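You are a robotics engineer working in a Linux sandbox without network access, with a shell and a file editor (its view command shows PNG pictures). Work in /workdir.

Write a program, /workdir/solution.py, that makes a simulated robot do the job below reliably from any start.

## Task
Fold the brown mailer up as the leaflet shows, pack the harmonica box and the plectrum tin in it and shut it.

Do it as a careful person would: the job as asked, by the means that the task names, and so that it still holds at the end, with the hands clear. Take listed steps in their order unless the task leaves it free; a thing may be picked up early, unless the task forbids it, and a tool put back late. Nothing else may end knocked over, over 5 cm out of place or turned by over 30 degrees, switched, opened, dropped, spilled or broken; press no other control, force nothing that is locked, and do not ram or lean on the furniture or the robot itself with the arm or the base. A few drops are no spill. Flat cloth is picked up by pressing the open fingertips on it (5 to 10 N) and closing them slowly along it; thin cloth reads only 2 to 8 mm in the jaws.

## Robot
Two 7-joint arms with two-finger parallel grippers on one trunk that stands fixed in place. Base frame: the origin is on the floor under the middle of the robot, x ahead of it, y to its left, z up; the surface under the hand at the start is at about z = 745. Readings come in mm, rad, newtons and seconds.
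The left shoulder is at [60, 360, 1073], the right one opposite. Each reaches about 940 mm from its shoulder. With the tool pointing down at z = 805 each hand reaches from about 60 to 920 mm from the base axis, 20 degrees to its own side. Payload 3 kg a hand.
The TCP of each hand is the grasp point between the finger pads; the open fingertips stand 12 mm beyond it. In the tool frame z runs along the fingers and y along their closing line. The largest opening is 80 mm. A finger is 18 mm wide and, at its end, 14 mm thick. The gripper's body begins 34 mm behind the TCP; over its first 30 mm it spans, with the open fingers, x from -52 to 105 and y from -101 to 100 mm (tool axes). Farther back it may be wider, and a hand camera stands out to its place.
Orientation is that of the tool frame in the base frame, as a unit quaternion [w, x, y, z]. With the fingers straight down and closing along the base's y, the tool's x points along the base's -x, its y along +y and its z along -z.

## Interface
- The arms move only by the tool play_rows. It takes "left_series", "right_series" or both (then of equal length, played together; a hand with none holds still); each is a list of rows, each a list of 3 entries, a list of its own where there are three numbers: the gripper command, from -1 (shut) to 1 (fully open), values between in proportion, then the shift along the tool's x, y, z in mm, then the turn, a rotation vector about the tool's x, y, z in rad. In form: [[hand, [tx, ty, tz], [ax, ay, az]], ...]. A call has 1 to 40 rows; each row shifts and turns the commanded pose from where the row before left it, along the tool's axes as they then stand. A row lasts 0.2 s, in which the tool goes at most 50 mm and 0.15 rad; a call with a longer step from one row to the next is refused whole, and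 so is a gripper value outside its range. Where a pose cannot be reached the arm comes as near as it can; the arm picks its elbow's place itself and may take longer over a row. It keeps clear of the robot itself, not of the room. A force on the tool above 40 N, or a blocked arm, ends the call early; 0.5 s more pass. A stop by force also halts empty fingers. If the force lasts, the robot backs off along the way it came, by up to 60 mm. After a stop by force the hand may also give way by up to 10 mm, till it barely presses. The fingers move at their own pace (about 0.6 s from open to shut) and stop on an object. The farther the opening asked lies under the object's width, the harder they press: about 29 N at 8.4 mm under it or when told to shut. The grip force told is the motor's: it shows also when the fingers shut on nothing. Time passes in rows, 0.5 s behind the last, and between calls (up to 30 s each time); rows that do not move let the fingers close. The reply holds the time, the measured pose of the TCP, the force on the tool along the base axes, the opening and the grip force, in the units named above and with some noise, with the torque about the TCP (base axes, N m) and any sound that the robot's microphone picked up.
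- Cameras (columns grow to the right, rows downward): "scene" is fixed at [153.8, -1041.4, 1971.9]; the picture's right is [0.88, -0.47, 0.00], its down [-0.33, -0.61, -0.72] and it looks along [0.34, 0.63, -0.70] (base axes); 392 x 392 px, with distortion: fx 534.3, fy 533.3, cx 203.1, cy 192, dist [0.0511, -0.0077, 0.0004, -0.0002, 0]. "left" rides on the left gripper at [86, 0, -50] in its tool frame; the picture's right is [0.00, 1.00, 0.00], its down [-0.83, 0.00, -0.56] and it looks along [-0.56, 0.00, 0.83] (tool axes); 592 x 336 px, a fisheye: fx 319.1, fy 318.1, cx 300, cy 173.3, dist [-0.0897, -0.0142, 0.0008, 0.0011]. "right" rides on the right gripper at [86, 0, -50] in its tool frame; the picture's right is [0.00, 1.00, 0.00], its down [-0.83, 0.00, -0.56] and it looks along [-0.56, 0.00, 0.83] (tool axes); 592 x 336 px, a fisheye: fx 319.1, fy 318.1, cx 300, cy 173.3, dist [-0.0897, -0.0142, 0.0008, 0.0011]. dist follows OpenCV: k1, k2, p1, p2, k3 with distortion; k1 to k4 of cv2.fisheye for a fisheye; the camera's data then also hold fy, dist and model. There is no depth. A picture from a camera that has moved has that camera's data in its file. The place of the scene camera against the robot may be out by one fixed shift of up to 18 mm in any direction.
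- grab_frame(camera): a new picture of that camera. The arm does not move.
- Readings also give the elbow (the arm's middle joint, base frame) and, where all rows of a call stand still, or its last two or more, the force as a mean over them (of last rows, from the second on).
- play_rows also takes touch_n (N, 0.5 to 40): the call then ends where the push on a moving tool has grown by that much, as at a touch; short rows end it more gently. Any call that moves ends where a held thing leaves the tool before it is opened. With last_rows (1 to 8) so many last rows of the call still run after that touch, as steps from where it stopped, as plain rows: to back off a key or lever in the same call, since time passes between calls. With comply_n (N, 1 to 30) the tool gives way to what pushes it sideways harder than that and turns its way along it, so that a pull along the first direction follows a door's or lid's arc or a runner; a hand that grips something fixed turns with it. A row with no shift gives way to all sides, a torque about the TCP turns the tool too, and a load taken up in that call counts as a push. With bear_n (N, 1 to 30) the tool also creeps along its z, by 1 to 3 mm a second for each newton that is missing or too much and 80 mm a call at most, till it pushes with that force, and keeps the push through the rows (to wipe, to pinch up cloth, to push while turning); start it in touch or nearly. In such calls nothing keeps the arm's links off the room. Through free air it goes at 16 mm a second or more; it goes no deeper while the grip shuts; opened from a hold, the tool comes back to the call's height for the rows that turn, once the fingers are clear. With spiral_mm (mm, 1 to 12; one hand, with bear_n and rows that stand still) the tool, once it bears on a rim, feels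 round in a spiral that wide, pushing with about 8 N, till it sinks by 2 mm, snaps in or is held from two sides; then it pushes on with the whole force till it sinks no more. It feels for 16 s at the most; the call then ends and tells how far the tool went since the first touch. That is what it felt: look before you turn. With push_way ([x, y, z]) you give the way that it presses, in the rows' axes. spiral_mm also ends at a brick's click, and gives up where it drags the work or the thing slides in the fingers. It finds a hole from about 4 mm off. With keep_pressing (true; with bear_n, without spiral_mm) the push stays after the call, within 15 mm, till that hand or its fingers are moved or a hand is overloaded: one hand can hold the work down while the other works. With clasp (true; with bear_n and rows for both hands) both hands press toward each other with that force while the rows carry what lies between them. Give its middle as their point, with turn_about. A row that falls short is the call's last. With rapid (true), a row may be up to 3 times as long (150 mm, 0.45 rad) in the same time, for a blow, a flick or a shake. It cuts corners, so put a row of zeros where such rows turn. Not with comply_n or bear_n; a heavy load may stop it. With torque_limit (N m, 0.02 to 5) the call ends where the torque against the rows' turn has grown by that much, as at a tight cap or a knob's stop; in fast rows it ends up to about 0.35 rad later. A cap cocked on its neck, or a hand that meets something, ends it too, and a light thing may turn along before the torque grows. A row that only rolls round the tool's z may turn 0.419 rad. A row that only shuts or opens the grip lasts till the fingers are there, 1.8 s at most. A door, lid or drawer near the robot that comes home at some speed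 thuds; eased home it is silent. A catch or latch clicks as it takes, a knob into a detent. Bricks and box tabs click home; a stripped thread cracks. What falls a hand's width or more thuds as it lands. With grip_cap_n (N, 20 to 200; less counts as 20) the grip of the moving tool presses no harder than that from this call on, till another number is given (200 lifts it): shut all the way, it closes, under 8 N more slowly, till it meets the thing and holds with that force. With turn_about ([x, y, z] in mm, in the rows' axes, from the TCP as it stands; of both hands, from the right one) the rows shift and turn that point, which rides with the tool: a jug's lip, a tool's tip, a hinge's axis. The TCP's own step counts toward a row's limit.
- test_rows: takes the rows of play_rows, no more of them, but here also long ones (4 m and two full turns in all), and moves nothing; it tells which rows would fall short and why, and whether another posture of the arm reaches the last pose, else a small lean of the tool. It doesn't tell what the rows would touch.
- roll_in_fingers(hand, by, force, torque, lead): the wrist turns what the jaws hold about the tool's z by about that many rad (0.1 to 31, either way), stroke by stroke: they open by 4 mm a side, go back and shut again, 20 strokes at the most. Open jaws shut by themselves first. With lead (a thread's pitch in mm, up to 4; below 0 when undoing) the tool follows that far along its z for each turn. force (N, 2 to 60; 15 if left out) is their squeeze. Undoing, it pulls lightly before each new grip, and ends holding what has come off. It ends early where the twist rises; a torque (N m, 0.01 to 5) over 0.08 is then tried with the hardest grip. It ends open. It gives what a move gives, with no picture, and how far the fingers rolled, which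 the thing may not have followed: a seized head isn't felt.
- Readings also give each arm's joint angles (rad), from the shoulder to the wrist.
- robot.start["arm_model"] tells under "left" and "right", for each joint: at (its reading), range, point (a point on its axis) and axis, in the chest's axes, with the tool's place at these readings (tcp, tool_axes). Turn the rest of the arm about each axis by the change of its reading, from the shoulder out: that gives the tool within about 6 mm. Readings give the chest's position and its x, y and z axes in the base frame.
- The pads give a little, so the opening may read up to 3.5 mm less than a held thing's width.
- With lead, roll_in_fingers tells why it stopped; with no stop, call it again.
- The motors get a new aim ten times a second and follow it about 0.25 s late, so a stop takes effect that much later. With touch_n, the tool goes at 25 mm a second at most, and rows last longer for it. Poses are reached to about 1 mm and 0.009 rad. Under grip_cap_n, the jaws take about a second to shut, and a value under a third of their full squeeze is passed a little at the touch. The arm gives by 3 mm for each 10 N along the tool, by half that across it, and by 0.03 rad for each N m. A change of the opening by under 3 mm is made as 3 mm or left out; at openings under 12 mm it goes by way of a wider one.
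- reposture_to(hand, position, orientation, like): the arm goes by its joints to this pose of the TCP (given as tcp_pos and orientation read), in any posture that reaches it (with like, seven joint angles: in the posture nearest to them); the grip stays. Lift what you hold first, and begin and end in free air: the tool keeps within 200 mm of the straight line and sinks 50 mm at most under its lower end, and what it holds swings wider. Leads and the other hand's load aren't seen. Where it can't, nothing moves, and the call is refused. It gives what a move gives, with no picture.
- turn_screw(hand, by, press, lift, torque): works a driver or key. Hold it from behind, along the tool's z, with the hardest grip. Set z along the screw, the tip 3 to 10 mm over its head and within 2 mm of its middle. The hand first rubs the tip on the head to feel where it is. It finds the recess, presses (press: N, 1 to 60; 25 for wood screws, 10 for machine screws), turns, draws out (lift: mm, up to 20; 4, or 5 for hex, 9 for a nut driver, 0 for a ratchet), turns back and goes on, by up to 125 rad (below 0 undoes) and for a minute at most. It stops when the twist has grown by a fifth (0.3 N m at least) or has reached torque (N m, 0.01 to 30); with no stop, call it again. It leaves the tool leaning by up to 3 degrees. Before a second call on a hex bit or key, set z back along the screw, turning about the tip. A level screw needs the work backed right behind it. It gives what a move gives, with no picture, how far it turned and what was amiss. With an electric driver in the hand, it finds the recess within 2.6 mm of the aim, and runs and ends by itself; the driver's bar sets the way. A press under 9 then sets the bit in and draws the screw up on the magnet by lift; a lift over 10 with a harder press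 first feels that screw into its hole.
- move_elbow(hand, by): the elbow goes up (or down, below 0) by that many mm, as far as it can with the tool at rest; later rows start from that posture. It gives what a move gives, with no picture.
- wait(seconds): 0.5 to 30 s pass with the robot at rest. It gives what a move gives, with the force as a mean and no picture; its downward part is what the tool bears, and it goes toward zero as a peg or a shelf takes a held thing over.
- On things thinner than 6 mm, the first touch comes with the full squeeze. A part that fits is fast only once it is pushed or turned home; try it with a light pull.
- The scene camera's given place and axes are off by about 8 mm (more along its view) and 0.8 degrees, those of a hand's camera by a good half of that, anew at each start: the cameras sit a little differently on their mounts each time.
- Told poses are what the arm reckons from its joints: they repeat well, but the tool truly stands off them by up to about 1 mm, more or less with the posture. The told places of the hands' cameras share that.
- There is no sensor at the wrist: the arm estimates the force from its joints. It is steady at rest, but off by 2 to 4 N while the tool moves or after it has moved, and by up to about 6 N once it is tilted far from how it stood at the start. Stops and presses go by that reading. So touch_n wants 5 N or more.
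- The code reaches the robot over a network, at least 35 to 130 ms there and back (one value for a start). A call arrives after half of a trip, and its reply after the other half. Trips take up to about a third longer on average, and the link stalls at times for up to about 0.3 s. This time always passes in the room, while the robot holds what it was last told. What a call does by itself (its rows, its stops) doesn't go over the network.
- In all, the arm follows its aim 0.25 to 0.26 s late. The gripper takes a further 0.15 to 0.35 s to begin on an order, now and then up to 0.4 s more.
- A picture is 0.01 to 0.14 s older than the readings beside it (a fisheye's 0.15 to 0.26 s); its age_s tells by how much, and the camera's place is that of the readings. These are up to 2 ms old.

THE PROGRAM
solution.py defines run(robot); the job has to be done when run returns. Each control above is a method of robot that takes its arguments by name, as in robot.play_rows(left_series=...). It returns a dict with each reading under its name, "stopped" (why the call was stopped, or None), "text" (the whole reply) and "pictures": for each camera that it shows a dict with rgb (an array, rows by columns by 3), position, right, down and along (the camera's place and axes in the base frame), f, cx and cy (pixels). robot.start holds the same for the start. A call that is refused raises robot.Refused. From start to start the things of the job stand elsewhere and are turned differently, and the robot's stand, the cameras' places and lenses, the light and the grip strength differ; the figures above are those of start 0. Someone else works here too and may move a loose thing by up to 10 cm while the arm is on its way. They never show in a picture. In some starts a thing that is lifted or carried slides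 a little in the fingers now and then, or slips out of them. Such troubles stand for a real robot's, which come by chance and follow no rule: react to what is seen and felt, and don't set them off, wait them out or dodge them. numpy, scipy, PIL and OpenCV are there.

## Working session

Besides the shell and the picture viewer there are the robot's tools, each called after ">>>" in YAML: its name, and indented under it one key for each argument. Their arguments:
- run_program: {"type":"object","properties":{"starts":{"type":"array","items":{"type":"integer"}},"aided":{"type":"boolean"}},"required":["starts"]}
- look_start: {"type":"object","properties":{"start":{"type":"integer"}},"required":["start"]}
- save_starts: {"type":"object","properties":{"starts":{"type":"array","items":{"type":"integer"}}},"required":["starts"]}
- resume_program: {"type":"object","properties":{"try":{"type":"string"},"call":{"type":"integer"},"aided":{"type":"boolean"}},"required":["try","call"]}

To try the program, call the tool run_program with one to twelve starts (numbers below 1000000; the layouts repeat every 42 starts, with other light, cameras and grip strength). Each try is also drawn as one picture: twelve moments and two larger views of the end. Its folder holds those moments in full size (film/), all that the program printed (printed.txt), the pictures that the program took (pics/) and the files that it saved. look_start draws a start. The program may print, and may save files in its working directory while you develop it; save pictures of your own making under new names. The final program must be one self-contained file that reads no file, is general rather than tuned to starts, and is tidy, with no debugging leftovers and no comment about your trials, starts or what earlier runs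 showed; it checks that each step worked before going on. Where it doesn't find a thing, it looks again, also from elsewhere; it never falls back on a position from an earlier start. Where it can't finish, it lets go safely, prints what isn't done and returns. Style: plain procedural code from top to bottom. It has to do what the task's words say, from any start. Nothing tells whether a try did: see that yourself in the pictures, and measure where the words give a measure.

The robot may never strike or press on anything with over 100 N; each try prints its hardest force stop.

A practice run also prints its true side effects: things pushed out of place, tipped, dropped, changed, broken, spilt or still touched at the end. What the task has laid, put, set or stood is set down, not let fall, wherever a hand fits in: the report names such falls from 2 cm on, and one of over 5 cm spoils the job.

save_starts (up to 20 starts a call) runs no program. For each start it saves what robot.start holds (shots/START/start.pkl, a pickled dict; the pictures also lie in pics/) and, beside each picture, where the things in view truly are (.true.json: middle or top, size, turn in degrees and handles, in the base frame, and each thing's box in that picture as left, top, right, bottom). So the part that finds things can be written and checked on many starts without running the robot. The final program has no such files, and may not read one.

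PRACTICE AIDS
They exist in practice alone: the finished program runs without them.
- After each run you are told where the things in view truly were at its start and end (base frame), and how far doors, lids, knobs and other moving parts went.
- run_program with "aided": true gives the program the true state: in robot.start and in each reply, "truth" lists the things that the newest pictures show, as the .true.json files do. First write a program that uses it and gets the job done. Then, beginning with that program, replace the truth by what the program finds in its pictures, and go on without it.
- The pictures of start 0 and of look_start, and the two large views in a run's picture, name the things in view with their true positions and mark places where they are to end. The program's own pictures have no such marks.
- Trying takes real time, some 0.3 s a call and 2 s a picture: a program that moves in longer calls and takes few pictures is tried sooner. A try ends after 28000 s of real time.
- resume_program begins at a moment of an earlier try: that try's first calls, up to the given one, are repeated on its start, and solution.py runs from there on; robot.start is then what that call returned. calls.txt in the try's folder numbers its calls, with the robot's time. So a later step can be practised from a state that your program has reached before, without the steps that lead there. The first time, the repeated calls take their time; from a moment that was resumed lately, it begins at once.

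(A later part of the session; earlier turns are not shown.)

```bash
cd /workdir; for d in runs/066_*; do echo $d $(grep -h "FAILED\|CRASH\|DONE\|Trouble\|LOST" $d/log.txt|cut -c1-160) $(grep -c "passed its limit" $d/log.txt) $(grep -c "shut_lid" $d/log.txt); done; grep -H "~~" runs/066_*/log.txt | cut -c6-80 | head -20
```

```text
runs/066_start423 DONE 1 1
runs/066_start431 DONE 0 1
runs/066_start434 DONE 1 1
runs/066_start439 DONE 0 1
runs/066_start440 DONE 0 1
runs/066_start442 DONE 0 1
runs/066_start448 DONE 1 1
runs/066_start455 seen LOST 0.37 -10.5,11.5,-1.2 tip 0/90 seen LOST 0.36 -10.5,11.5,-1.2 tip 0/90 seen LOST 0.40 -10.5,11.5,-1.2 tip 0/90 256 576s FAILED the mailer does not look as it should M10,45,57 y1 t90 0 0
runs/066_start456 DONE 0 1
runs/066_start457 DONE 0 1
runs/066_start458 203 460s FAILED the front wall is not in the holder's jaws M86,-19,0 y1 t0 0 0
runs/066_start460 DONE 0 1
```

```bash
cd /workdir; ls; wc -l p/*
```

```text
__pycache__
an
dev.py
dry.py
gd.py
geo.py
go
hp.py
kin.py
layouts.pkl
leaflets.pkl
lg
mk
oris.pkl
p
p_058
p_061
p_063
p_bak_051
pics
post.py
post2.py
rc
runs
shots
solution.py
srch.py
srch2.py
srch3.py
start0
sweep.py
t1.py
tables.pkl
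v
vt.py
x
  315 p/1_base.py
  332 p/2_sight.py
  338 p/3_layout.py
  411 p/4_fold.py
  174 p/5_pack.py
 1570 total
```

```bash
cd /workdir; cat p/1_base.py
```

```text
"""Fold the brown mailer, pack the harmonica box and the plectrum tin in it, and shut it.

Lengths are in mm and angles in degrees. Moves are given in the mailer's frame: the origin lies on
the table under the middle of its floor, X points to its right wall, Y to its lid and Z up. Each
step is written for the right side, where the right hand is the worker and the left the holder;
S.side = -1 mirrors it. A step that fails raises RuntimeError.
"""
import re
from types import SimpleNamespace

import cv2
import numpy as np
from scipy.spatial.transform import Rotation

TABLE = 745.0
HANDS = ("left", "right")
ROW_TIME = 0.2
STIFFNESS = 2.7                                     # N for each mm that a hand is aimed into a thing
GRIP = 22                                           # N; no grip is harder than that
ELBOW_UP = [0.1, 0.15, 0.1, 2.0, 0.0, 1.0, 0.2]     # the usual posture of an arm
ELBOW_OUT = [-0.8, 0.8, 1.0, 2.3, -0.8, 0.8, 0.7]   # one that keeps the two wrists apart
ELBOW_IN = [-1.4, -0.9, 1.5, 2.4, 1.0, 1.1, -0.5]   # one that lets the hand lean outward near the trunk
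FINGERTIPS = (0, 0, 12)                             # points of the tool frame
TCP = (0, 0, 0)
FINGER = 13.2                                       # thickness of a fingertip

S = SimpleNamespace()                               # what is known of the robot and the things


# ---------------------------------------------------------------- geometry

def cos_sin(degrees):
    return np.cos(np.radians(degrees)), np.sin(np.radians(degrees))


def wrap(degrees, period=360):
    return (degrees + period / 2) % period - period / 2


def spin(axis, degrees):
    """Rotation matrix about a unit vector."""
    x, y, z = axis
    cross = np.array([[0, -z, y], [z, 0, -x], [-y, x, 0]], float)
    c, s = cos_sin(degrees)
    return np.eye(3) + s * cross + (1 - c) * cross @ cross


def rx(degrees):
    return spin((1, 0, 0), degrees)


def ry(degrees):
    return spin((0, 1, 0), degrees)


def rz(degrees):
    return spin((0, 0, 1), degrees)


def aim(azimuth, pitch=0, roll=0):
    """Tool axes with the fingers down and the camera toward the azimuth.

    Pitch leans the hand's body toward the camera, roll along the closing line.
    """
    return rz(azimuth) @ np.diag([1.0, -1, -1]) @ ry(-pitch) @ rx(roll)


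DOWN = aim(-90)             # fingers down, closing along X, camera toward the robot


def set_frame(x, y, yaw):
    S.origin, S.yaw, S.axes = np.array([x, y, TABLE]), yaw, rz(yaw)


def local(x, y):
    """A place on the table in the frame of the present step."""
    return (S.axes.T @ (np.array([x, y, TABLE]) - S.origin))[:2] * [S.side, 1]


# ---------------------------------------------------------------- moving the hands

def worker():
    return "right" if S.side > 0 else "left"


def holder():
    return "left" if S.side > 0 else "right"


def at(place, axes, point=FINGERTIPS, jaw=None, speed=None):
    """Waypoint that brings a point of the tool to a place; the jaws open to `jaw` on the way."""
    mirror = np.diag([S.side, 1, 1])
    tcp = S.origin + S.axes @ mirror @ (np.array(place, float) - axes @ point)
    return dict(tcp=tcp, axes=S.axes @ mirror @ axes @ np.diag([1, S.side, 1]), jaw=jaw, speed=speed)


def by(hand, shift=(0, 0, 0), jaw=None, speed=None):
    """Waypoint at a shift from where the hand is aimed now."""
    now = S.aimed[hand]
    tcp = now["tcp"] + S.axes @ (np.array(shift, float) * [S.side, 1, 1])
    return dict(tcp=tcp, axes=now["axes"], jaw=jaw, speed=speed)


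def mirrored(point):
    """The same waypoint for the other hand, on the mailer's other side."""
    mirror = S.axes @ np.diag([-1, 1, 1]) @ S.axes.T
    return dict(point, tcp=S.origin + mirror @ (point["tcp"] - S.origin),
                axes=mirror @ point["axes"] @ np.diag([1, -1, 1]))


def measured(hand):
    axes = Rotation.from_quat(np.roll(S.reading[hand + "_orientation"], -1)).as_matrix()
    return dict(tcp=np.array(S.reading[hand + "_tcp_pos"], float), axes=axes)


def opening(hand):
    return S.reading[hand + "_grip_width"]


def load(hand):
    """How hard the hand presses down."""
    return S.reading[hand + "_wrist_force"][2]


def note(reply):
    S.reading = reply
    S.clicks += str(reply.get("heard")).count("click")


def distance(start, end):
    """The shift and the turn (rad) from one pose to another."""
    return np.linalg.norm(end["tcp"] - start["tcp"]), Rotation.from_matrix(start["axes"].T @ end["axes"]).magnitude()


def part_way(start, end, part):
    turn = Rotation.from_matrix(start["axes"].T @ end["axes"]).as_rotvec()
    return dict(end, tcp=start["tcp"] + part * (end["tcp"] - start["tcp"]),
                axes=start["axes"] @ Rotation.from_rotvec(turn * part).as_matrix(), speed=None)


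def count_rows(hand, path, speed):
    """How many rows each leg of a path takes."""
    counts = []
    for last, point in zip([S.aimed[hand], *path], path):
        stride = (point["speed"] or speed) * ROW_TIME
        shift, turn = distance(last, point)
        counts.append(max(1, int(np.ceil(max(shift / stride, turn / min(0.14, stride / 150)) - 1e-6))))
    return counts


def poses_along(hand, path, counts):
    """The pose and the opening at the end of each row."""
    poses, jaw = [], S.jaw[hand]
    for last, point, count in zip([S.aimed[hand], *path], path, counts):
        jaw = jaw if point["jaw"] is None else float(point["jaw"])
        poses += [dict(part_way(last, point, row / count), jaw=jaw) for row in range(1, count + 1)]
    return poses


def plan(paths, speed, rest):
    """Equally many poses for each hand. Paths with equally many waypoints keep in step."""
    counts = {hand: count_rows(hand, path, speed) for hand, path in paths.items()}
    if len(counts) == 2 and len(counts["left"]) == len(counts["right"]):
        counts = dict.fromkeys(HANDS, np.maximum(counts["left"], counts["right"]))
    poses = {hand: poses_along(hand, path, counts[hand]) for hand, path in paths.items()}
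    total = max(map(len, poses.values()), default=0) + rest
    return {hand: row + row[-1:] * (total - len(row)) for hand, row in poses.items()}


def rows_toward(hand, poses):
    """Rows that follow the poses as closely as a row's limits allow, and where each one ends."""
    rows, ends = [], [S.aimed[hand]]
    for pose in poses:
        last = ends[-1]
        shift, turn = distance(last, pose)
        ends.append(part_way(last, pose, 1 / max(1, shift / 49, turn / 0.148)))
        rows.append([pose["jaw"] / 40 - 1, (last["axes"].T @ (ends[-1]["tcp"] - last["tcp"])).tolist(),
                     Rotation.from_matrix(last["axes"].T @ ends[-1]["axes"]).as_rotvec().tolist()])
    return rows, ends[1:]


def play(poses, **options):
    """Play the poses of one or both hands and strike off those reached. Returns why they were cut short, or None."""
    while any(poses.values()):
        series, ends = {}, {}
        for hand in poses:
            series[hand + "_series"], ends[hand] = rows_toward(hand, poses[hand][:40])
        note(S.robot.play_rows(**series, grip_cap_n=GRIP, **options))
        stop = S.reading["stopped"]
        short = {key.split()[0]: text for key, text in S.reading.items() if "out of reach" in key}
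        rows = re.findall(r"\d+", stop or " ".join(short.values()))
        for hand in poses:
            done = min(int(rows[0]) if rows else 40, len(ends[hand]))
            S.aimed[hand] = ends[hand][done - 1]
            S.jaw[hand] = S.aimed[hand]["jaw"]
            del poses[hand][:done - bool(stop)]
        if stop:
            S.aimed = {hand: measured(hand) for hand in HANDS}
            return stop
        # A call ends with the first row that falls short; one that nearly gets there is good enough.
        missed = [distance(measured(hand), S.aimed[hand])[0] for hand in short]
        for hand in poses:
            if hand in short or distance(measured(hand), S.aimed[hand])[1] > 0.1:
                settle(hand)
        if max(missed, default=0) > 15:
            return "a place is out of reach"
    return None


def held_press():
    """The path that takes the holder back to its present aim; a stop of either hand lets its press off."""
    return {holder(): [dict(S.aimed[holder()], jaw=None, speed=8)]} if S.holding else {}


def move(work=None, hold=None, speed=200, rest=0, may_stop=False, **options):
    """Take the worker and the holder along their waypoints, then stand still for `rest` rows.

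    After a jolt that stops them they go on gently, unless a stop is allowed for.
    Returns whether the end was reached.
    """
    poses = plan({hand: [path] if isinstance(path, dict) else path
                  for hand, path in ((worker(), work), (holder(), hold)) if path}, speed, rest)
    held = {} if hold else held_press()
    for tries_left in (2, 1, 0):
        trouble = play(poses, **options)
        if not trouble:
            return True
        play(plan(held, 8, 1))
        if may_stop:
            return False
        if not tries_left or play(plan({hand: poses[hand][:1] for hand in poses}, 12, 1)):
            break
    raise RuntimeError("a move was cut short: %s" % trouble)


def move_hand(hand, path, **options):
    return move(**{"work" if hand == worker() else "hold": path}, **options)


def settle(hand):
    """With the hand at rest in free air, drop any offset between its aim and its place."""
    now = measured(hand)
    shift, turn = distance(now, S.aimed[hand])
    S.aimed[hand] = dict(tcp=(now if shift > 1.5 else S.aimed[hand])["tcp"],
                         axes=(now if turn > 0.02 else S.aimed[hand])["axes"])


def reposture(hand, point, posture):
    """Go to a waypoint in free air and arrive in about that posture."""
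    orientation, held = np.roll(Rotation.from_matrix(point["axes"]).as_quat(), 1), held_press()
    for _ in range(2):
        try:
            note(S.robot.reposture_to(hand=hand, position=point["tcp"].tolist(),
                                      orientation=orientation.tolist(), like=posture))
        except S.robot.Refused:
            break
        if not S.reading["stopped"]:
            S.aimed[hand] = point
            return settle(hand)
        S.aimed = {hand: measured(hand) for hand in HANDS}
        play(plan(held, 8, 1))
    move_hand(hand, point, rest=2)
    return settle(hand)


def stand_by(hand, posture=ELBOW_UP):
    """Bring a free hand beside the mailer, in the posture that the next step needs."""
    point = at((270 if hand == worker() else -270, 0, 180), DOWN)
    point["tcp"][1] = np.clip(point["tcp"][1], -325, 325)       # right before its shoulder, an elbow can't go out
    reposture(hand, point, posture)


def leave_card(away):
    """Let go of a panel and draw the fingers off it by a shift.

    Thin card can cling to a finger and come along. Then it is put back and let go again.
    """
    there = by(worker(), speed=40)
    for _ in range(4):
        move(by(worker(), jaw=24), rest=4, may_stop=True)
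        move(by(worker(), away), speed=60, may_stop=True)
        move(by(worker(), jaw=0), rest=4, may_stop=True)
        if opening(worker()) < 1.5:
            return
        move(there, rest=1, may_stop=True)
    raise RuntimeError("the card clings to a finger")


def bear_down(force):
    """Lower the holder from 7 mm above the card until it presses on it with the force. Returns whether it does."""
    hand = holder()
    free = load(hand)
    move(hold=by(hand, (0, 0, -7 - 0.6 * force / STIFFNESS)), speed=10, rest=2)
    for _ in range(3):
        missing = force - (load(hand) - free)
        if abs(missing) < 2.5:
            break
        move(hold=by(hand, (0, 0, -np.clip(missing / STIFFNESS, -3, 3))), speed=8, rest=2)
    return abs(force - (load(hand) - free)) < 6


def require(condition, trouble):
    if not condition:
        raise RuntimeError(trouble)


def begin(robot):
    S.robot, S.reading, S.clicks, S.side = robot, robot.start, 0, 1
    S.aimed = {hand: measured(hand) for hand in HANDS}
    S.jaw = dict.fromkeys(HANDS, 80.0)
    S.green, S.mount = {}, dict.fromkeys(HANDS, np.zeros(6))
    S.items, S.carried, S.holding = {}, None, False
    set_frame(500, 0, -90)
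```

```bash
cd /workdir; cat p/4_fold.py
```

```text
# ---------------------------------------------------------------- watching and holding the mailer

def near(panel):
    """The name of a panel on the worker's side."""
    return worker() + " " + panel


def angle_of(panel):
    return S.mailer.get(panel, 0)


def lid_angle():
    """How far the lid leans forward from upright."""
    return angle_of("back") + angle_of("lid") - 90


def look(changed=None):
    """Look at the mailer with the worker, and with the holder if it is free, and take up its frame."""
    views = []
    for place, azimuth in (((190, -30, 250), -30), ((150, -90, 330), -65), ((230, 60, 320), 0)):
        if S.holding:
            move(at(place, aim(azimuth), jaw=80), rest=2)
            settle(worker())
            views.append(shoot(worker()))
        else:
            views += shoot_both(place, aim(azimuth))
        if track(views, changed or {}):
            set_frame(S.mailer["x"], S.mailer["y"], S.mailer["yaw"])
            return
    raise RuntimeError("the mailer does not look as it should")


def back_off():
    """After a move was cut short, take the worker, and a holder that has no hold, up and away."""
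    for hand, outward in ((worker(), 1), (holder(), -1))[:1 if S.holding else 2]:
        S.aimed[hand] = measured(hand)
        for point in (by(hand, jaw=max(S.jaw[hand], 30)), by(hand, (15 * outward, 0, 40), speed=40),
                      by(hand, (60 * outward, 0, 110), speed=100)):
            move_hand(hand, point, rest=2, may_stop=True)


def fold(step, panel, expected, least, also=()):
    """Do a step until a look shows that it has folded a panel by the least angle."""
    for _ in range(3):
        try:
            step()
        except RuntimeError as trouble:
            print("Trouble with the %s: %s" % (panel, trouble))
            back_off()
        S.mailer[panel] = expected
        look({panel: sorted((0, expected + np.copysign(25, expected))), **dict(also)})
        if abs(angle_of(panel)) >= least:
            return
    raise RuntimeError("the %s does not stay folded" % panel)


def hold_flap():
    """Press the holder's side of the blank on the table."""
    axes = aim(180, 15)
    stand_by(holder())
    move(hold=[at((-200, 0, 110), axes, jaw=70), at((-195, 0, 40), axes), at((-195, 0, 10), axes, speed=120)], rest=2)
    require(bear_down(15), "the holding hand does not bear on the blank")
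    S.holding = True


def lift_off_flap():
    move([by(worker(), (0, 0, 12), speed=40), by(worker(), (0, 0, 90), speed=120), at((280, 0, 150), DOWN)])


# ---------------------------------------------------------------- front and back wall

def peg(angle, x=54, lift=0, speed=None):
    """Waypoint with a finger under the tuck flap's side, where it holds lid and back wall at an angle."""
    c, s = cos_sin(angle)
    below = np.interp(angle, [15, 90, 120, 170], [9, 10, 10, 2])
    axes = aim(-90, 0, np.interp(angle, [115, 165], [-62, -15]))
    return at((x, 56.5 + 203 * c + below * s, 1.5 + 203 * s - below * c + lift), axes, (0, -40, 12), 80, speed)


def start_back_wall():
    """Tip the blank over the table's edge to get a finger under the lid, and crease the back wall."""
    lay_out()
    x = 30 if S.mailer["y"] > 40 else -30
    move([at((220, 200, 160), DOWN), peg(14, 110, 30), peg(14, 100)],
         [at((x, -100, 70), DOWN, jaw=10), at((x, -108, 8), DOWN), at((x, -108, -9), DOWN, speed=30)], rest=1)
    move(peg(14, speed=60))
    axes = aim(-90, -5)
    move(hold=[at((x, -108, 8), DOWN, speed=40), at((x, -100, 35), DOWN),
               at((-15, -15, 35), axes, jaw=80), at((-15, -15, 10), axes, speed=120)], rest=2)
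    require(bear_down(15), "the holding hand does not bear on the blank")
    move([peg(angle, speed=120) for angle in (30, 45, 60, 75)]
         + [peg(50), peg(30), peg(18), peg(18, 100), peg(18, 150, 40)])
    way, axes = S.place["x"] - S.mailer["x"], aim(-90, -3)
    move(hold=[by(holder(), (0, 0, 13), speed=50), at((0, 36, 9), axes, speed=120)], rest=1)
    move(hold=at((0, 38, 3.4), axes, speed=15))
    for _ in range(3):
        if move(hold=at((0, 50 + way, 3.4), axes, speed=60), may_stop=True):
            break
    move(hold=[at((0, 46 + way, 3.4), axes, speed=40), at((0, 40 + way, 20), axes, speed=60), at((-60, 10 + way, 110), DOWN)])
    x, y = placed(S.mailer, (0, way))
    S.mailer.update(x=x, y=y)
    set_frame(x, y, S.yaw)


def on_front(angle, x, jaw, reach=50, lift=0, lean=0, facing=None, speed=None):
    """Waypoint with the jaws astride the front wall at an angle, `reach` from its crease."""
    c, s = cos_sin(angle)
    axes = rx(90 - (facing or angle)) @ aim(0 if x > 0 else 180, lean)
    return at((x, -56.5 - reach * c, 1.5 + reach * s + lift), axes, TCP, jaw, speed)


def fold_front_wall():
    """Rock the blank onto its lid, which lifts the front wall into the jaws, and bend that past upright."""
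    if S.holding:
        S.holding = False
        move(hold=[by(holder(), (0, 0, 12), speed=40), by(holder(), (0, 0, 90), speed=120)])
    stand_by(holder())
    stand_by(worker(), ELBOW_IN)
    c, s = cos_sin(angle_of("back"))
    edge, axes = np.array([40, 56.5 - 163 * c, 1.5 + 163 * s]), rx(32) @ aim(0)
    move([at((220, -40, 190), aim(-30)), at((130, -100, 170), aim(0, 0, 20)), at(edge - 70 * axes[:, 2], axes, TCP, 60)],
         [at((-40, 100, 70), DOWN, jaw=80), at((-40, 98, 45 * s / c + 14), DOWN), at((-40, 102, 4.5), DOWN, speed=40)])
    move(at(edge, axes, TCP, speed=80))
    move(by(worker(), jaw=18), rest=3)
    move(hold=[at((-40, 102, 70), DOWN, speed=120), at((-220, 40, 140), DOWN)])
    move(by(worker(), jaw=0), rest=4)
    if not 1.5 < opening(worker()) < 17:
        raise RuntimeError("the front wall is not in the jaws")
    move([on_front(62, 40, 0, lift=6), on_front(75, 40, 0, lift=3), on_front(90, 40, 0, lift=3)], speed=80, rest=1)
    if opening(worker()) > 4.5:                         # the wall lies aslant in the jaws; eased, it lets them shut
        move([on_front(angle, 40, 0, lift=3) for angle in (75, 60)], speed=100, rest=3)
        move([on_front(angle, 40, 0, lift=3) for angle in (75, 90)], speed=100)
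    move([on_front(angle, 40, 0, lift=3) for angle in (105, 115, 125)], speed=100, rest=1)
    move([on_front(angle, 40, 0, lift=2) for angle in (105, 85, 64)], speed=150)
    hold_flap()
    leave_card((0, -18, 38))
    move([on_front(64, 40, 40, 110), at((200, -60, 170), aim(-30))])


def fold_back_wall():
    """Swing the lid far over, so that the back wall stays nearly upright."""
    start = angle_of("back") - 7
    stand_by(worker())
    move([at((260, 100, 200), DOWN), peg(start, 120, 30), peg(start, 100), peg(start, speed=60)])
    move([peg(angle) for angle in (35, 50, 65, 80, 95, 110, 125, 140) if angle > start], speed=150, rest=2)
    move([peg(angle) for angle in (125, 110, 95, 80, 65, 60)] + [peg(60, 170)])


# ---------------------------------------------------------------- ears

HAND_CORNERS = np.array([(x, side * y, z) for side in (-1, 1) for x, y, z in (
    (9, 53, 12), (-9, 53, 12), (22, 100, -34), (-22, 100, -34), (29, 100, -48), (-29, 100, -48), (105, 22, -40))])

# An ear's angle, how far from its wall's crease the finger meets it, and the hand's azimuth, pitch and roll.
BACK_EAR_PATH = ((0, 24, 0, 30, -17), (15, 22, -15, 30, -20), (30, 20, -30, 28, -27), (45, 17, -45, 22, -30),
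                 (60, 15, -60, 20, -31), (75, 15, -68, 16, -34), (90, 15, -76, 10, -38), (105, 15, -85, 4, -41),
                 (120, 15, -94, 0, -43), (135, 14, -105, 0, -43), (155, 14, -115, 0, -43), (176, 15, -122, 0, -43))
FRONT_EAR_PATH = ((0, 24, -135, 0, -32), (15, 22, -135, -4, -30), (30, 20, -130, -8, -30), (45, 17, -120, -14, -30),
                  (60, 15, -110, -12, -30), (75, 15, -105, -10, -30), (90, 15, -105, -10, -30),
                  (105, 15, -105, -10, -30), (120, 15, -105, -10, -25), (135, 14, -105, -10, -20),
                  (150, 14, -105, -10, -18))


def touching(place, normal, axes, finger, gap):
    """Where the TCP is when the tip of one wide open finger lies against a panel, whose normal points away from it."""
    corners = np.array([(x, finger * y, 12) for x in (-8.8, 8.8) for y in (40, 40 + FINGER)]) @ axes.T
    ahead = corners @ normal
    contact = np.average(corners, 0, np.exp((ahead - ahead.max()) / 2))
    return place - contact + normal * (contact @ normal - ahead.max() - 1.5 - gap)


def on_ear(end, wall, entry, out=38, gap=0, speed=None):
    """Waypoint with a finger on the outer face of the back (end=1) or front (end=-1) wall's ear."""
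    ear, height, *orientation = entry
    c, s = cos_sin(wall + 8 * cos_sin(ear)[0])
    up, inward = np.array([0, end * c, s]), np.array([0, -end * s, c])
    c, s = cos_sin(ear)
    along, normal, axes = [c, 0, 0] + s * inward, c * inward - [s, 0, 0], aim(*orientation)
    tcp = touching([85, end * 56.5, 1.5] + height * up + out * along, normal, axes, -1, gap)
    lowest = (HAND_CORNERS @ axes.T + tcp)[:, 2].min()
    return at(tcp + up * max(0, 10 - lowest) / up[2], axes, TCP, 80, speed)


def sweep_ear(end, wall, path, approach):
    """Push an ear round until it nearly lies on its wall; it springs back to about a right angle."""
    stand_by(worker(), ELBOW_IN)
    move([approach, on_ear(end, wall, path[0], 105, 10), on_ear(end, wall, path[0], 70, 10),
          on_ear(end, wall, path[0], gap=10, speed=80)])
    move([on_ear(end, wall, entry) for entry in path], speed=90, rest=1)
    move([on_ear(end, wall, entry, gap=2) for entry in path[-2:3:-1]]
         + [on_ear(end, wall, path[4], gap=12), at((220, end * 20, 130), aim(-90, 0, -20))], speed=120)


def fold_back_ear():
    sweep_ear(1, 67, BACK_EAR_PATH, at((300, 80, 150), aim(-45, 15)))


def fold_front_ear():
    sweep_ear(-1, np.clip(angle_of("front"), 50, 68), FRONT_EAR_PATH, at((250, -45, 110), aim(-120, 0, -25)))


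# ---------------------------------------------------------------- side walls

def front_hold(angle, jaw=0, reach=30, lift=0.5, **options):
    return on_front(angle, -66.5, jaw, reach, lift, lean=12, **options)


def close_on_front():
    move(hold=by(holder(), jaw=0), rest=4)
    if not 1.5 < opening(holder()) < 6:
        raise RuntimeError("the front wall is not in the holder's jaws")
    S.holding = True


def hold_leaning_front():
    """Take the front wall so deep that the holder's body also comes down on the ears beside it."""
    stand_by(holder(), ELBOW_OUT)
    move(hold=[at((-160, -30, 170), aim(-135, 10)), front_hold(72, 70, 50, 70, facing=82),
               front_hold(72, 70, 50, -2, facing=82, speed=80), front_hold(82, 24, 50, speed=60),
               front_hold(82, 10, 38, speed=60)], rest=1)
    move(hold=front_hold(82, 10, speed=10), rest=1)
    close_on_front()


def hold_upright_front(x, lean):
    look()
    stand_by(holder(), ELBOW_OUT)
    move(hold=[at((-160, -40, 180), aim(-135, 10)), on_front(90, x, 36, 38, 125, lean), on_front(90, x, 36, 38, 70, lean),
               on_front(90, x, 36, 38, 0.5, lean, speed=80)], rest=1)
    close_on_front()


def let_go_of_front():
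    """Take the holder off the front wall and make it the worker."""
    S.side, S.holding = -S.side, False
    leave_card((8, 0, 66))
    move([by(worker(), (8, 0, 60)), at((160, -40, 180), aim(-45, 10)), at((260, 0, 170), DOWN)])


def straighten_walls():
    """Raise the back wall by the lid and turn the front wall upright; the holder's body then keeps the back ear down."""
    stand_by(worker())
    move([at((260, 100, 200), DOWN), peg(45, 150), peg(45)] + [peg(angle, speed=120) for angle in (60, 80, 92)], rest=1)
    move(hold=[front_hold(92, speed=30), front_hold(92, facing=94.5, speed=15)], rest=1)
    move([peg(80), peg(60), peg(60, 170), at((260, 0, 180), DOWN)])


def under_wall(angle, reach=116, speed=None):
    """Waypoint with the shut fingers under the side wall's flap, which stands at an angle."""
    c, s = cos_sin(angle)
    below = 1.5 + 14 * max(0, cos_sin(60 - angle)[1])
    return at((88 + reach * c + below * s, -4, 1.5 + reach * s - below * c), aim(-90, 9, -30), (0, FINGER, 12), 0, speed)


def raise_side_wall():
    """Tilt the mailer by its front wall to get the worker under the flap, and push that upright."""
    stand_by(worker(), ELBOW_OUT)
    level = by(holder(), speed=40)
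    pivot = S.origin + S.axes @ [-88 * S.side, 0, 0]
    tilt = S.axes @ ry(-15 * S.side) @ S.axes.T
    tilted = dict(level, tcp=pivot + tilt @ (level["tcp"] - pivot), axes=tilt @ level["axes"])
    move([under_wall(25, 190), under_wall(19, 145)], tilted, rest=1)
    move(under_wall(19, speed=60))
    move(hold=level, rest=1)
    move([under_wall(angle) for angle in (30, 45, 60, 75)] + [under_wall(90, 105)], speed=100, rest=1)


def over_wall(angle, reach, lean, jaw=46):
    """Waypoint with the leading finger on the inner wall, which is bent by an angle over the upright outer one."""
    (c, s), (top_c, top_s) = cos_sin(angle), cos_sin(min(0.85 * angle, 90))
    axes, normal = aim(-90, np.interp(angle, [75, 130], [9, 2]), -lean), np.array([c, 0, s])
    edges = np.array([(0, jaw / 2, 12), (0, jaw / 2 + FINGER, 12)])
    clear = edges @ axes.T @ normal
    contact = np.average(edges, 0, np.exp((clear.min() - clear) / 1.5))
    place = [88 - 6.5 * top_s - reach * s, np.interp(angle, [75, 130], [-4, 3]), 65 + 6.5 * top_c + reach * c]
    return at(place + normal * (1.5 + contact @ axes.T @ normal - clear.min()), axes, contact, jaw)


def astride_wall(x, z, jaw, lean=0, speed=None):
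    return at((x, 3, z), aim(-90, 1, lean), jaw=jaw, speed=speed)


def roll_inner_wall():
    """Bend the inner wall over and down into the box, until the jaws have both walls between them.

    Stroked from its root outward, it bends at the outer of the two creases first, which lays the wall's top flat.
    """
    move([over_wall(0, 33, 30, jaw) for jaw in (12, 24, 36, 46)], speed=60)
    move([over_wall(*entry) for entry in ((15, 28, 30), (30, 26, 28), (45, 26, 26), (60, 28, 24), (75, 30, 22),
                                          (90, 33, 20), (105, 37, 16), (120, 41, 10), (135, 46, 4, 42))], speed=60, rest=1)
    for z, jaw in ((30, 34), (28, 26), (27, 18)):
        move(astride_wall(91 - jaw / 2, z, jaw), speed=30, rest=2)
    if opening(worker()) > 25:
        raise RuntimeError("the inner wall is jammed")


def press_wall(*stages):
    """Go through heights, openings and leans astride the side wall. Below 22 mm the palm presses on its top."""
    for z, jaw, lean in stages:
        move(astride_wall(84.8 + 0.21 * lean, z, jaw, lean), speed=8 if z < 22 else 40, rest=3, may_stop=True)


def flatten_top(start, end, jaw):
    """Press on the side wall's top with the palm and stroke it inward."""
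    move([astride_wall(start, 26, jaw, speed=40), astride_wall(start, 15, jaw), astride_wall(end, 13, jaw)],
         speed=10, rest=2, may_stop=True)
    move(astride_wall(end + 1, 26, jaw), speed=30, may_stop=True)


def latch_inner_wall():
    """Pinch the walls together and press on their top, until both tabs click into the floor.

    Leaning, the jaws get the tabs past the floor. Pinched, pressed and rocked, the tabs find their slots.
    """
    S.clicks = 0
    for depth in (12.5, 11, 9.5):
        flatten_top(80, 74, 34)
        move([astride_wall(84, 27, 28, 8), astride_wall(86, 26, 32, 15)], speed=60, may_stop=True)
        move(astride_wall(90, 25, 0, 15), speed=15, rest=4, may_stop=True)
        if opening(worker()) > 20:
            continue
        press_wall((23, 7, 0), (17, 7, 0), (depth, 7, 9), (depth, 7, 0), (23, 14.5, 0))
        if S.clicks < 2:
            press_wall((16, 14.5, 0), (16, 0, 0), (11, 0, 0), (23, 14.5, 0))
        if S.clicks >= 2:
            flatten_top(85.5, 82.5, 22)
            break
    press_wall((24, 30, 0))
    move([astride_wall(84.8, 100, 30, speed=100), at((220, 0, 150), DOWN)])
    if S.clicks < 2:
        raise RuntimeError("the tabs of the %s do not click home" % near("inner wall"))


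def fold_side_wall():
    raise_side_wall()
    roll_inner_wall()
    latch_inner_wall()
    S.mailer.update({near(panel): 90 for panel in ("outer", "top", "inner", "front ear", "back ear")}, front=90, back=88)
    look()


# ---------------------------------------------------------------- the lid's flaps

WING_AXES = aim(0, 70)


def behind_wing(angle, out, gap=0):
    """Waypoint with a finger on the outer face of a wing of the upright lid."""
    c, s = cos_sin(angle)
    x, y, _ = touching(np.array([77 + out * c, 55 - out * s, 0]), np.array([-s, -c, 0]), WING_AXES, 1, gap)
    return at((x, y, 106), WING_AXES, TCP, 80)


def astride_lid(y, jaw, x=55, speed=None):
    return at((x, y, 102), WING_AXES, jaw=jaw, speed=speed)


def fold_wing():
    """Push a wing round and pinch it briefly flat on the lid; it springs back to a right angle."""
    reposture(worker(), at((320, -10, 190), DOWN), ELBOW_UP)
    move([at((250, 60, 170), aim(-30, 35)), behind_wing(0, 100, 22), behind_wing(0, 36, 22)])
    move([behind_wing(*entry) for entry in ((0, 36), (20, 38), (40, 40), (60, 40), (80, 40), (100, 40), (115, 38), (130, 33))],
         speed=90, rest=1)
    move([astride_lid(62, 60), astride_lid(57, 40), astride_lid(54, 20)], speed=20, rest=2)
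    move(astride_lid(53.5, 0), rest=4)
    move(astride_lid(53.5, 60), rest=3)
    move([astride_lid(60, 80, 110, 80), astride_lid(40, 80, 200)])


def let_go_of_top():
    if S.holding:
        S.holding = False
        move(hold=[by(holder(), (0, 0, 14), speed=40), by(holder(), (-25, 0, 40), speed=80),
                   at((-220, -10, 150), ry(-35) @ aim(-45)), at((-260, -10, 170), DOWN)])


def hold_top(side):
    """Look at the box and have it held afresh by the top of a side wall, the holder lying low beside it."""
    axes, edge = aim(0, -70), (-8.8, 0, 12)
    for x in (-87, -85.5, -84):
        let_go_of_top()
        look({"lid": (angle_of("lid") - 20, angle_of("lid") + 20)})
        S.side = side
        stand_by(holder())
        move(hold=[at((-220, -10, 150), ry(-35) @ aim(-45)), at((-190, -10, 120), axes, edge, 60),
                   at((x, -10, 88), axes, edge), at((x, -10, 73.5), axes, edge, speed=60)], rest=2)
        S.holding = True
        if bear_down(18):
            return
    raise RuntimeError("the holding hand does not bear on the side wall")


def fold_tuck():
    """Pull the lid far back by its tuck flap, held upright, which creases the flap and leaves the box wide open."""
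    def holding(lean, jaw=None, lift=0, speed=None):
        c, s = cos_sin(lean)
        return at((0, np.interp(lean, [-3, 30], [57, 61]) + 109.5 * s, 101 + 109.5 * c + lift), aim(0), TCP, jaw, speed)

    hold_top(1)
    start = -3 if abs(lid_angle()) < 12 else -lid_angle()
    move([at((200, 40, 290), aim(0, 20)), holding(start, 60, 60), holding(start, speed=100)], rest=1)
    move(by(worker(), jaw=0), rest=4)
    if not 1.5 < opening(worker()) < 6:
        raise RuntimeError("the tuck flap is not in the jaws")
    move([holding(lean) for lean in (10, 25, 40, 55, 70, 85, 100, 108) if lean > start], speed=110, rest=1)
    move([holding(lean) for lean in (95, 80, 65, 55)], speed=130, rest=1)
    leave_card((0, 0, 60))
    move(at((170, 60, 250), aim(-15)))
    S.mailer["tuck"] = 54
```

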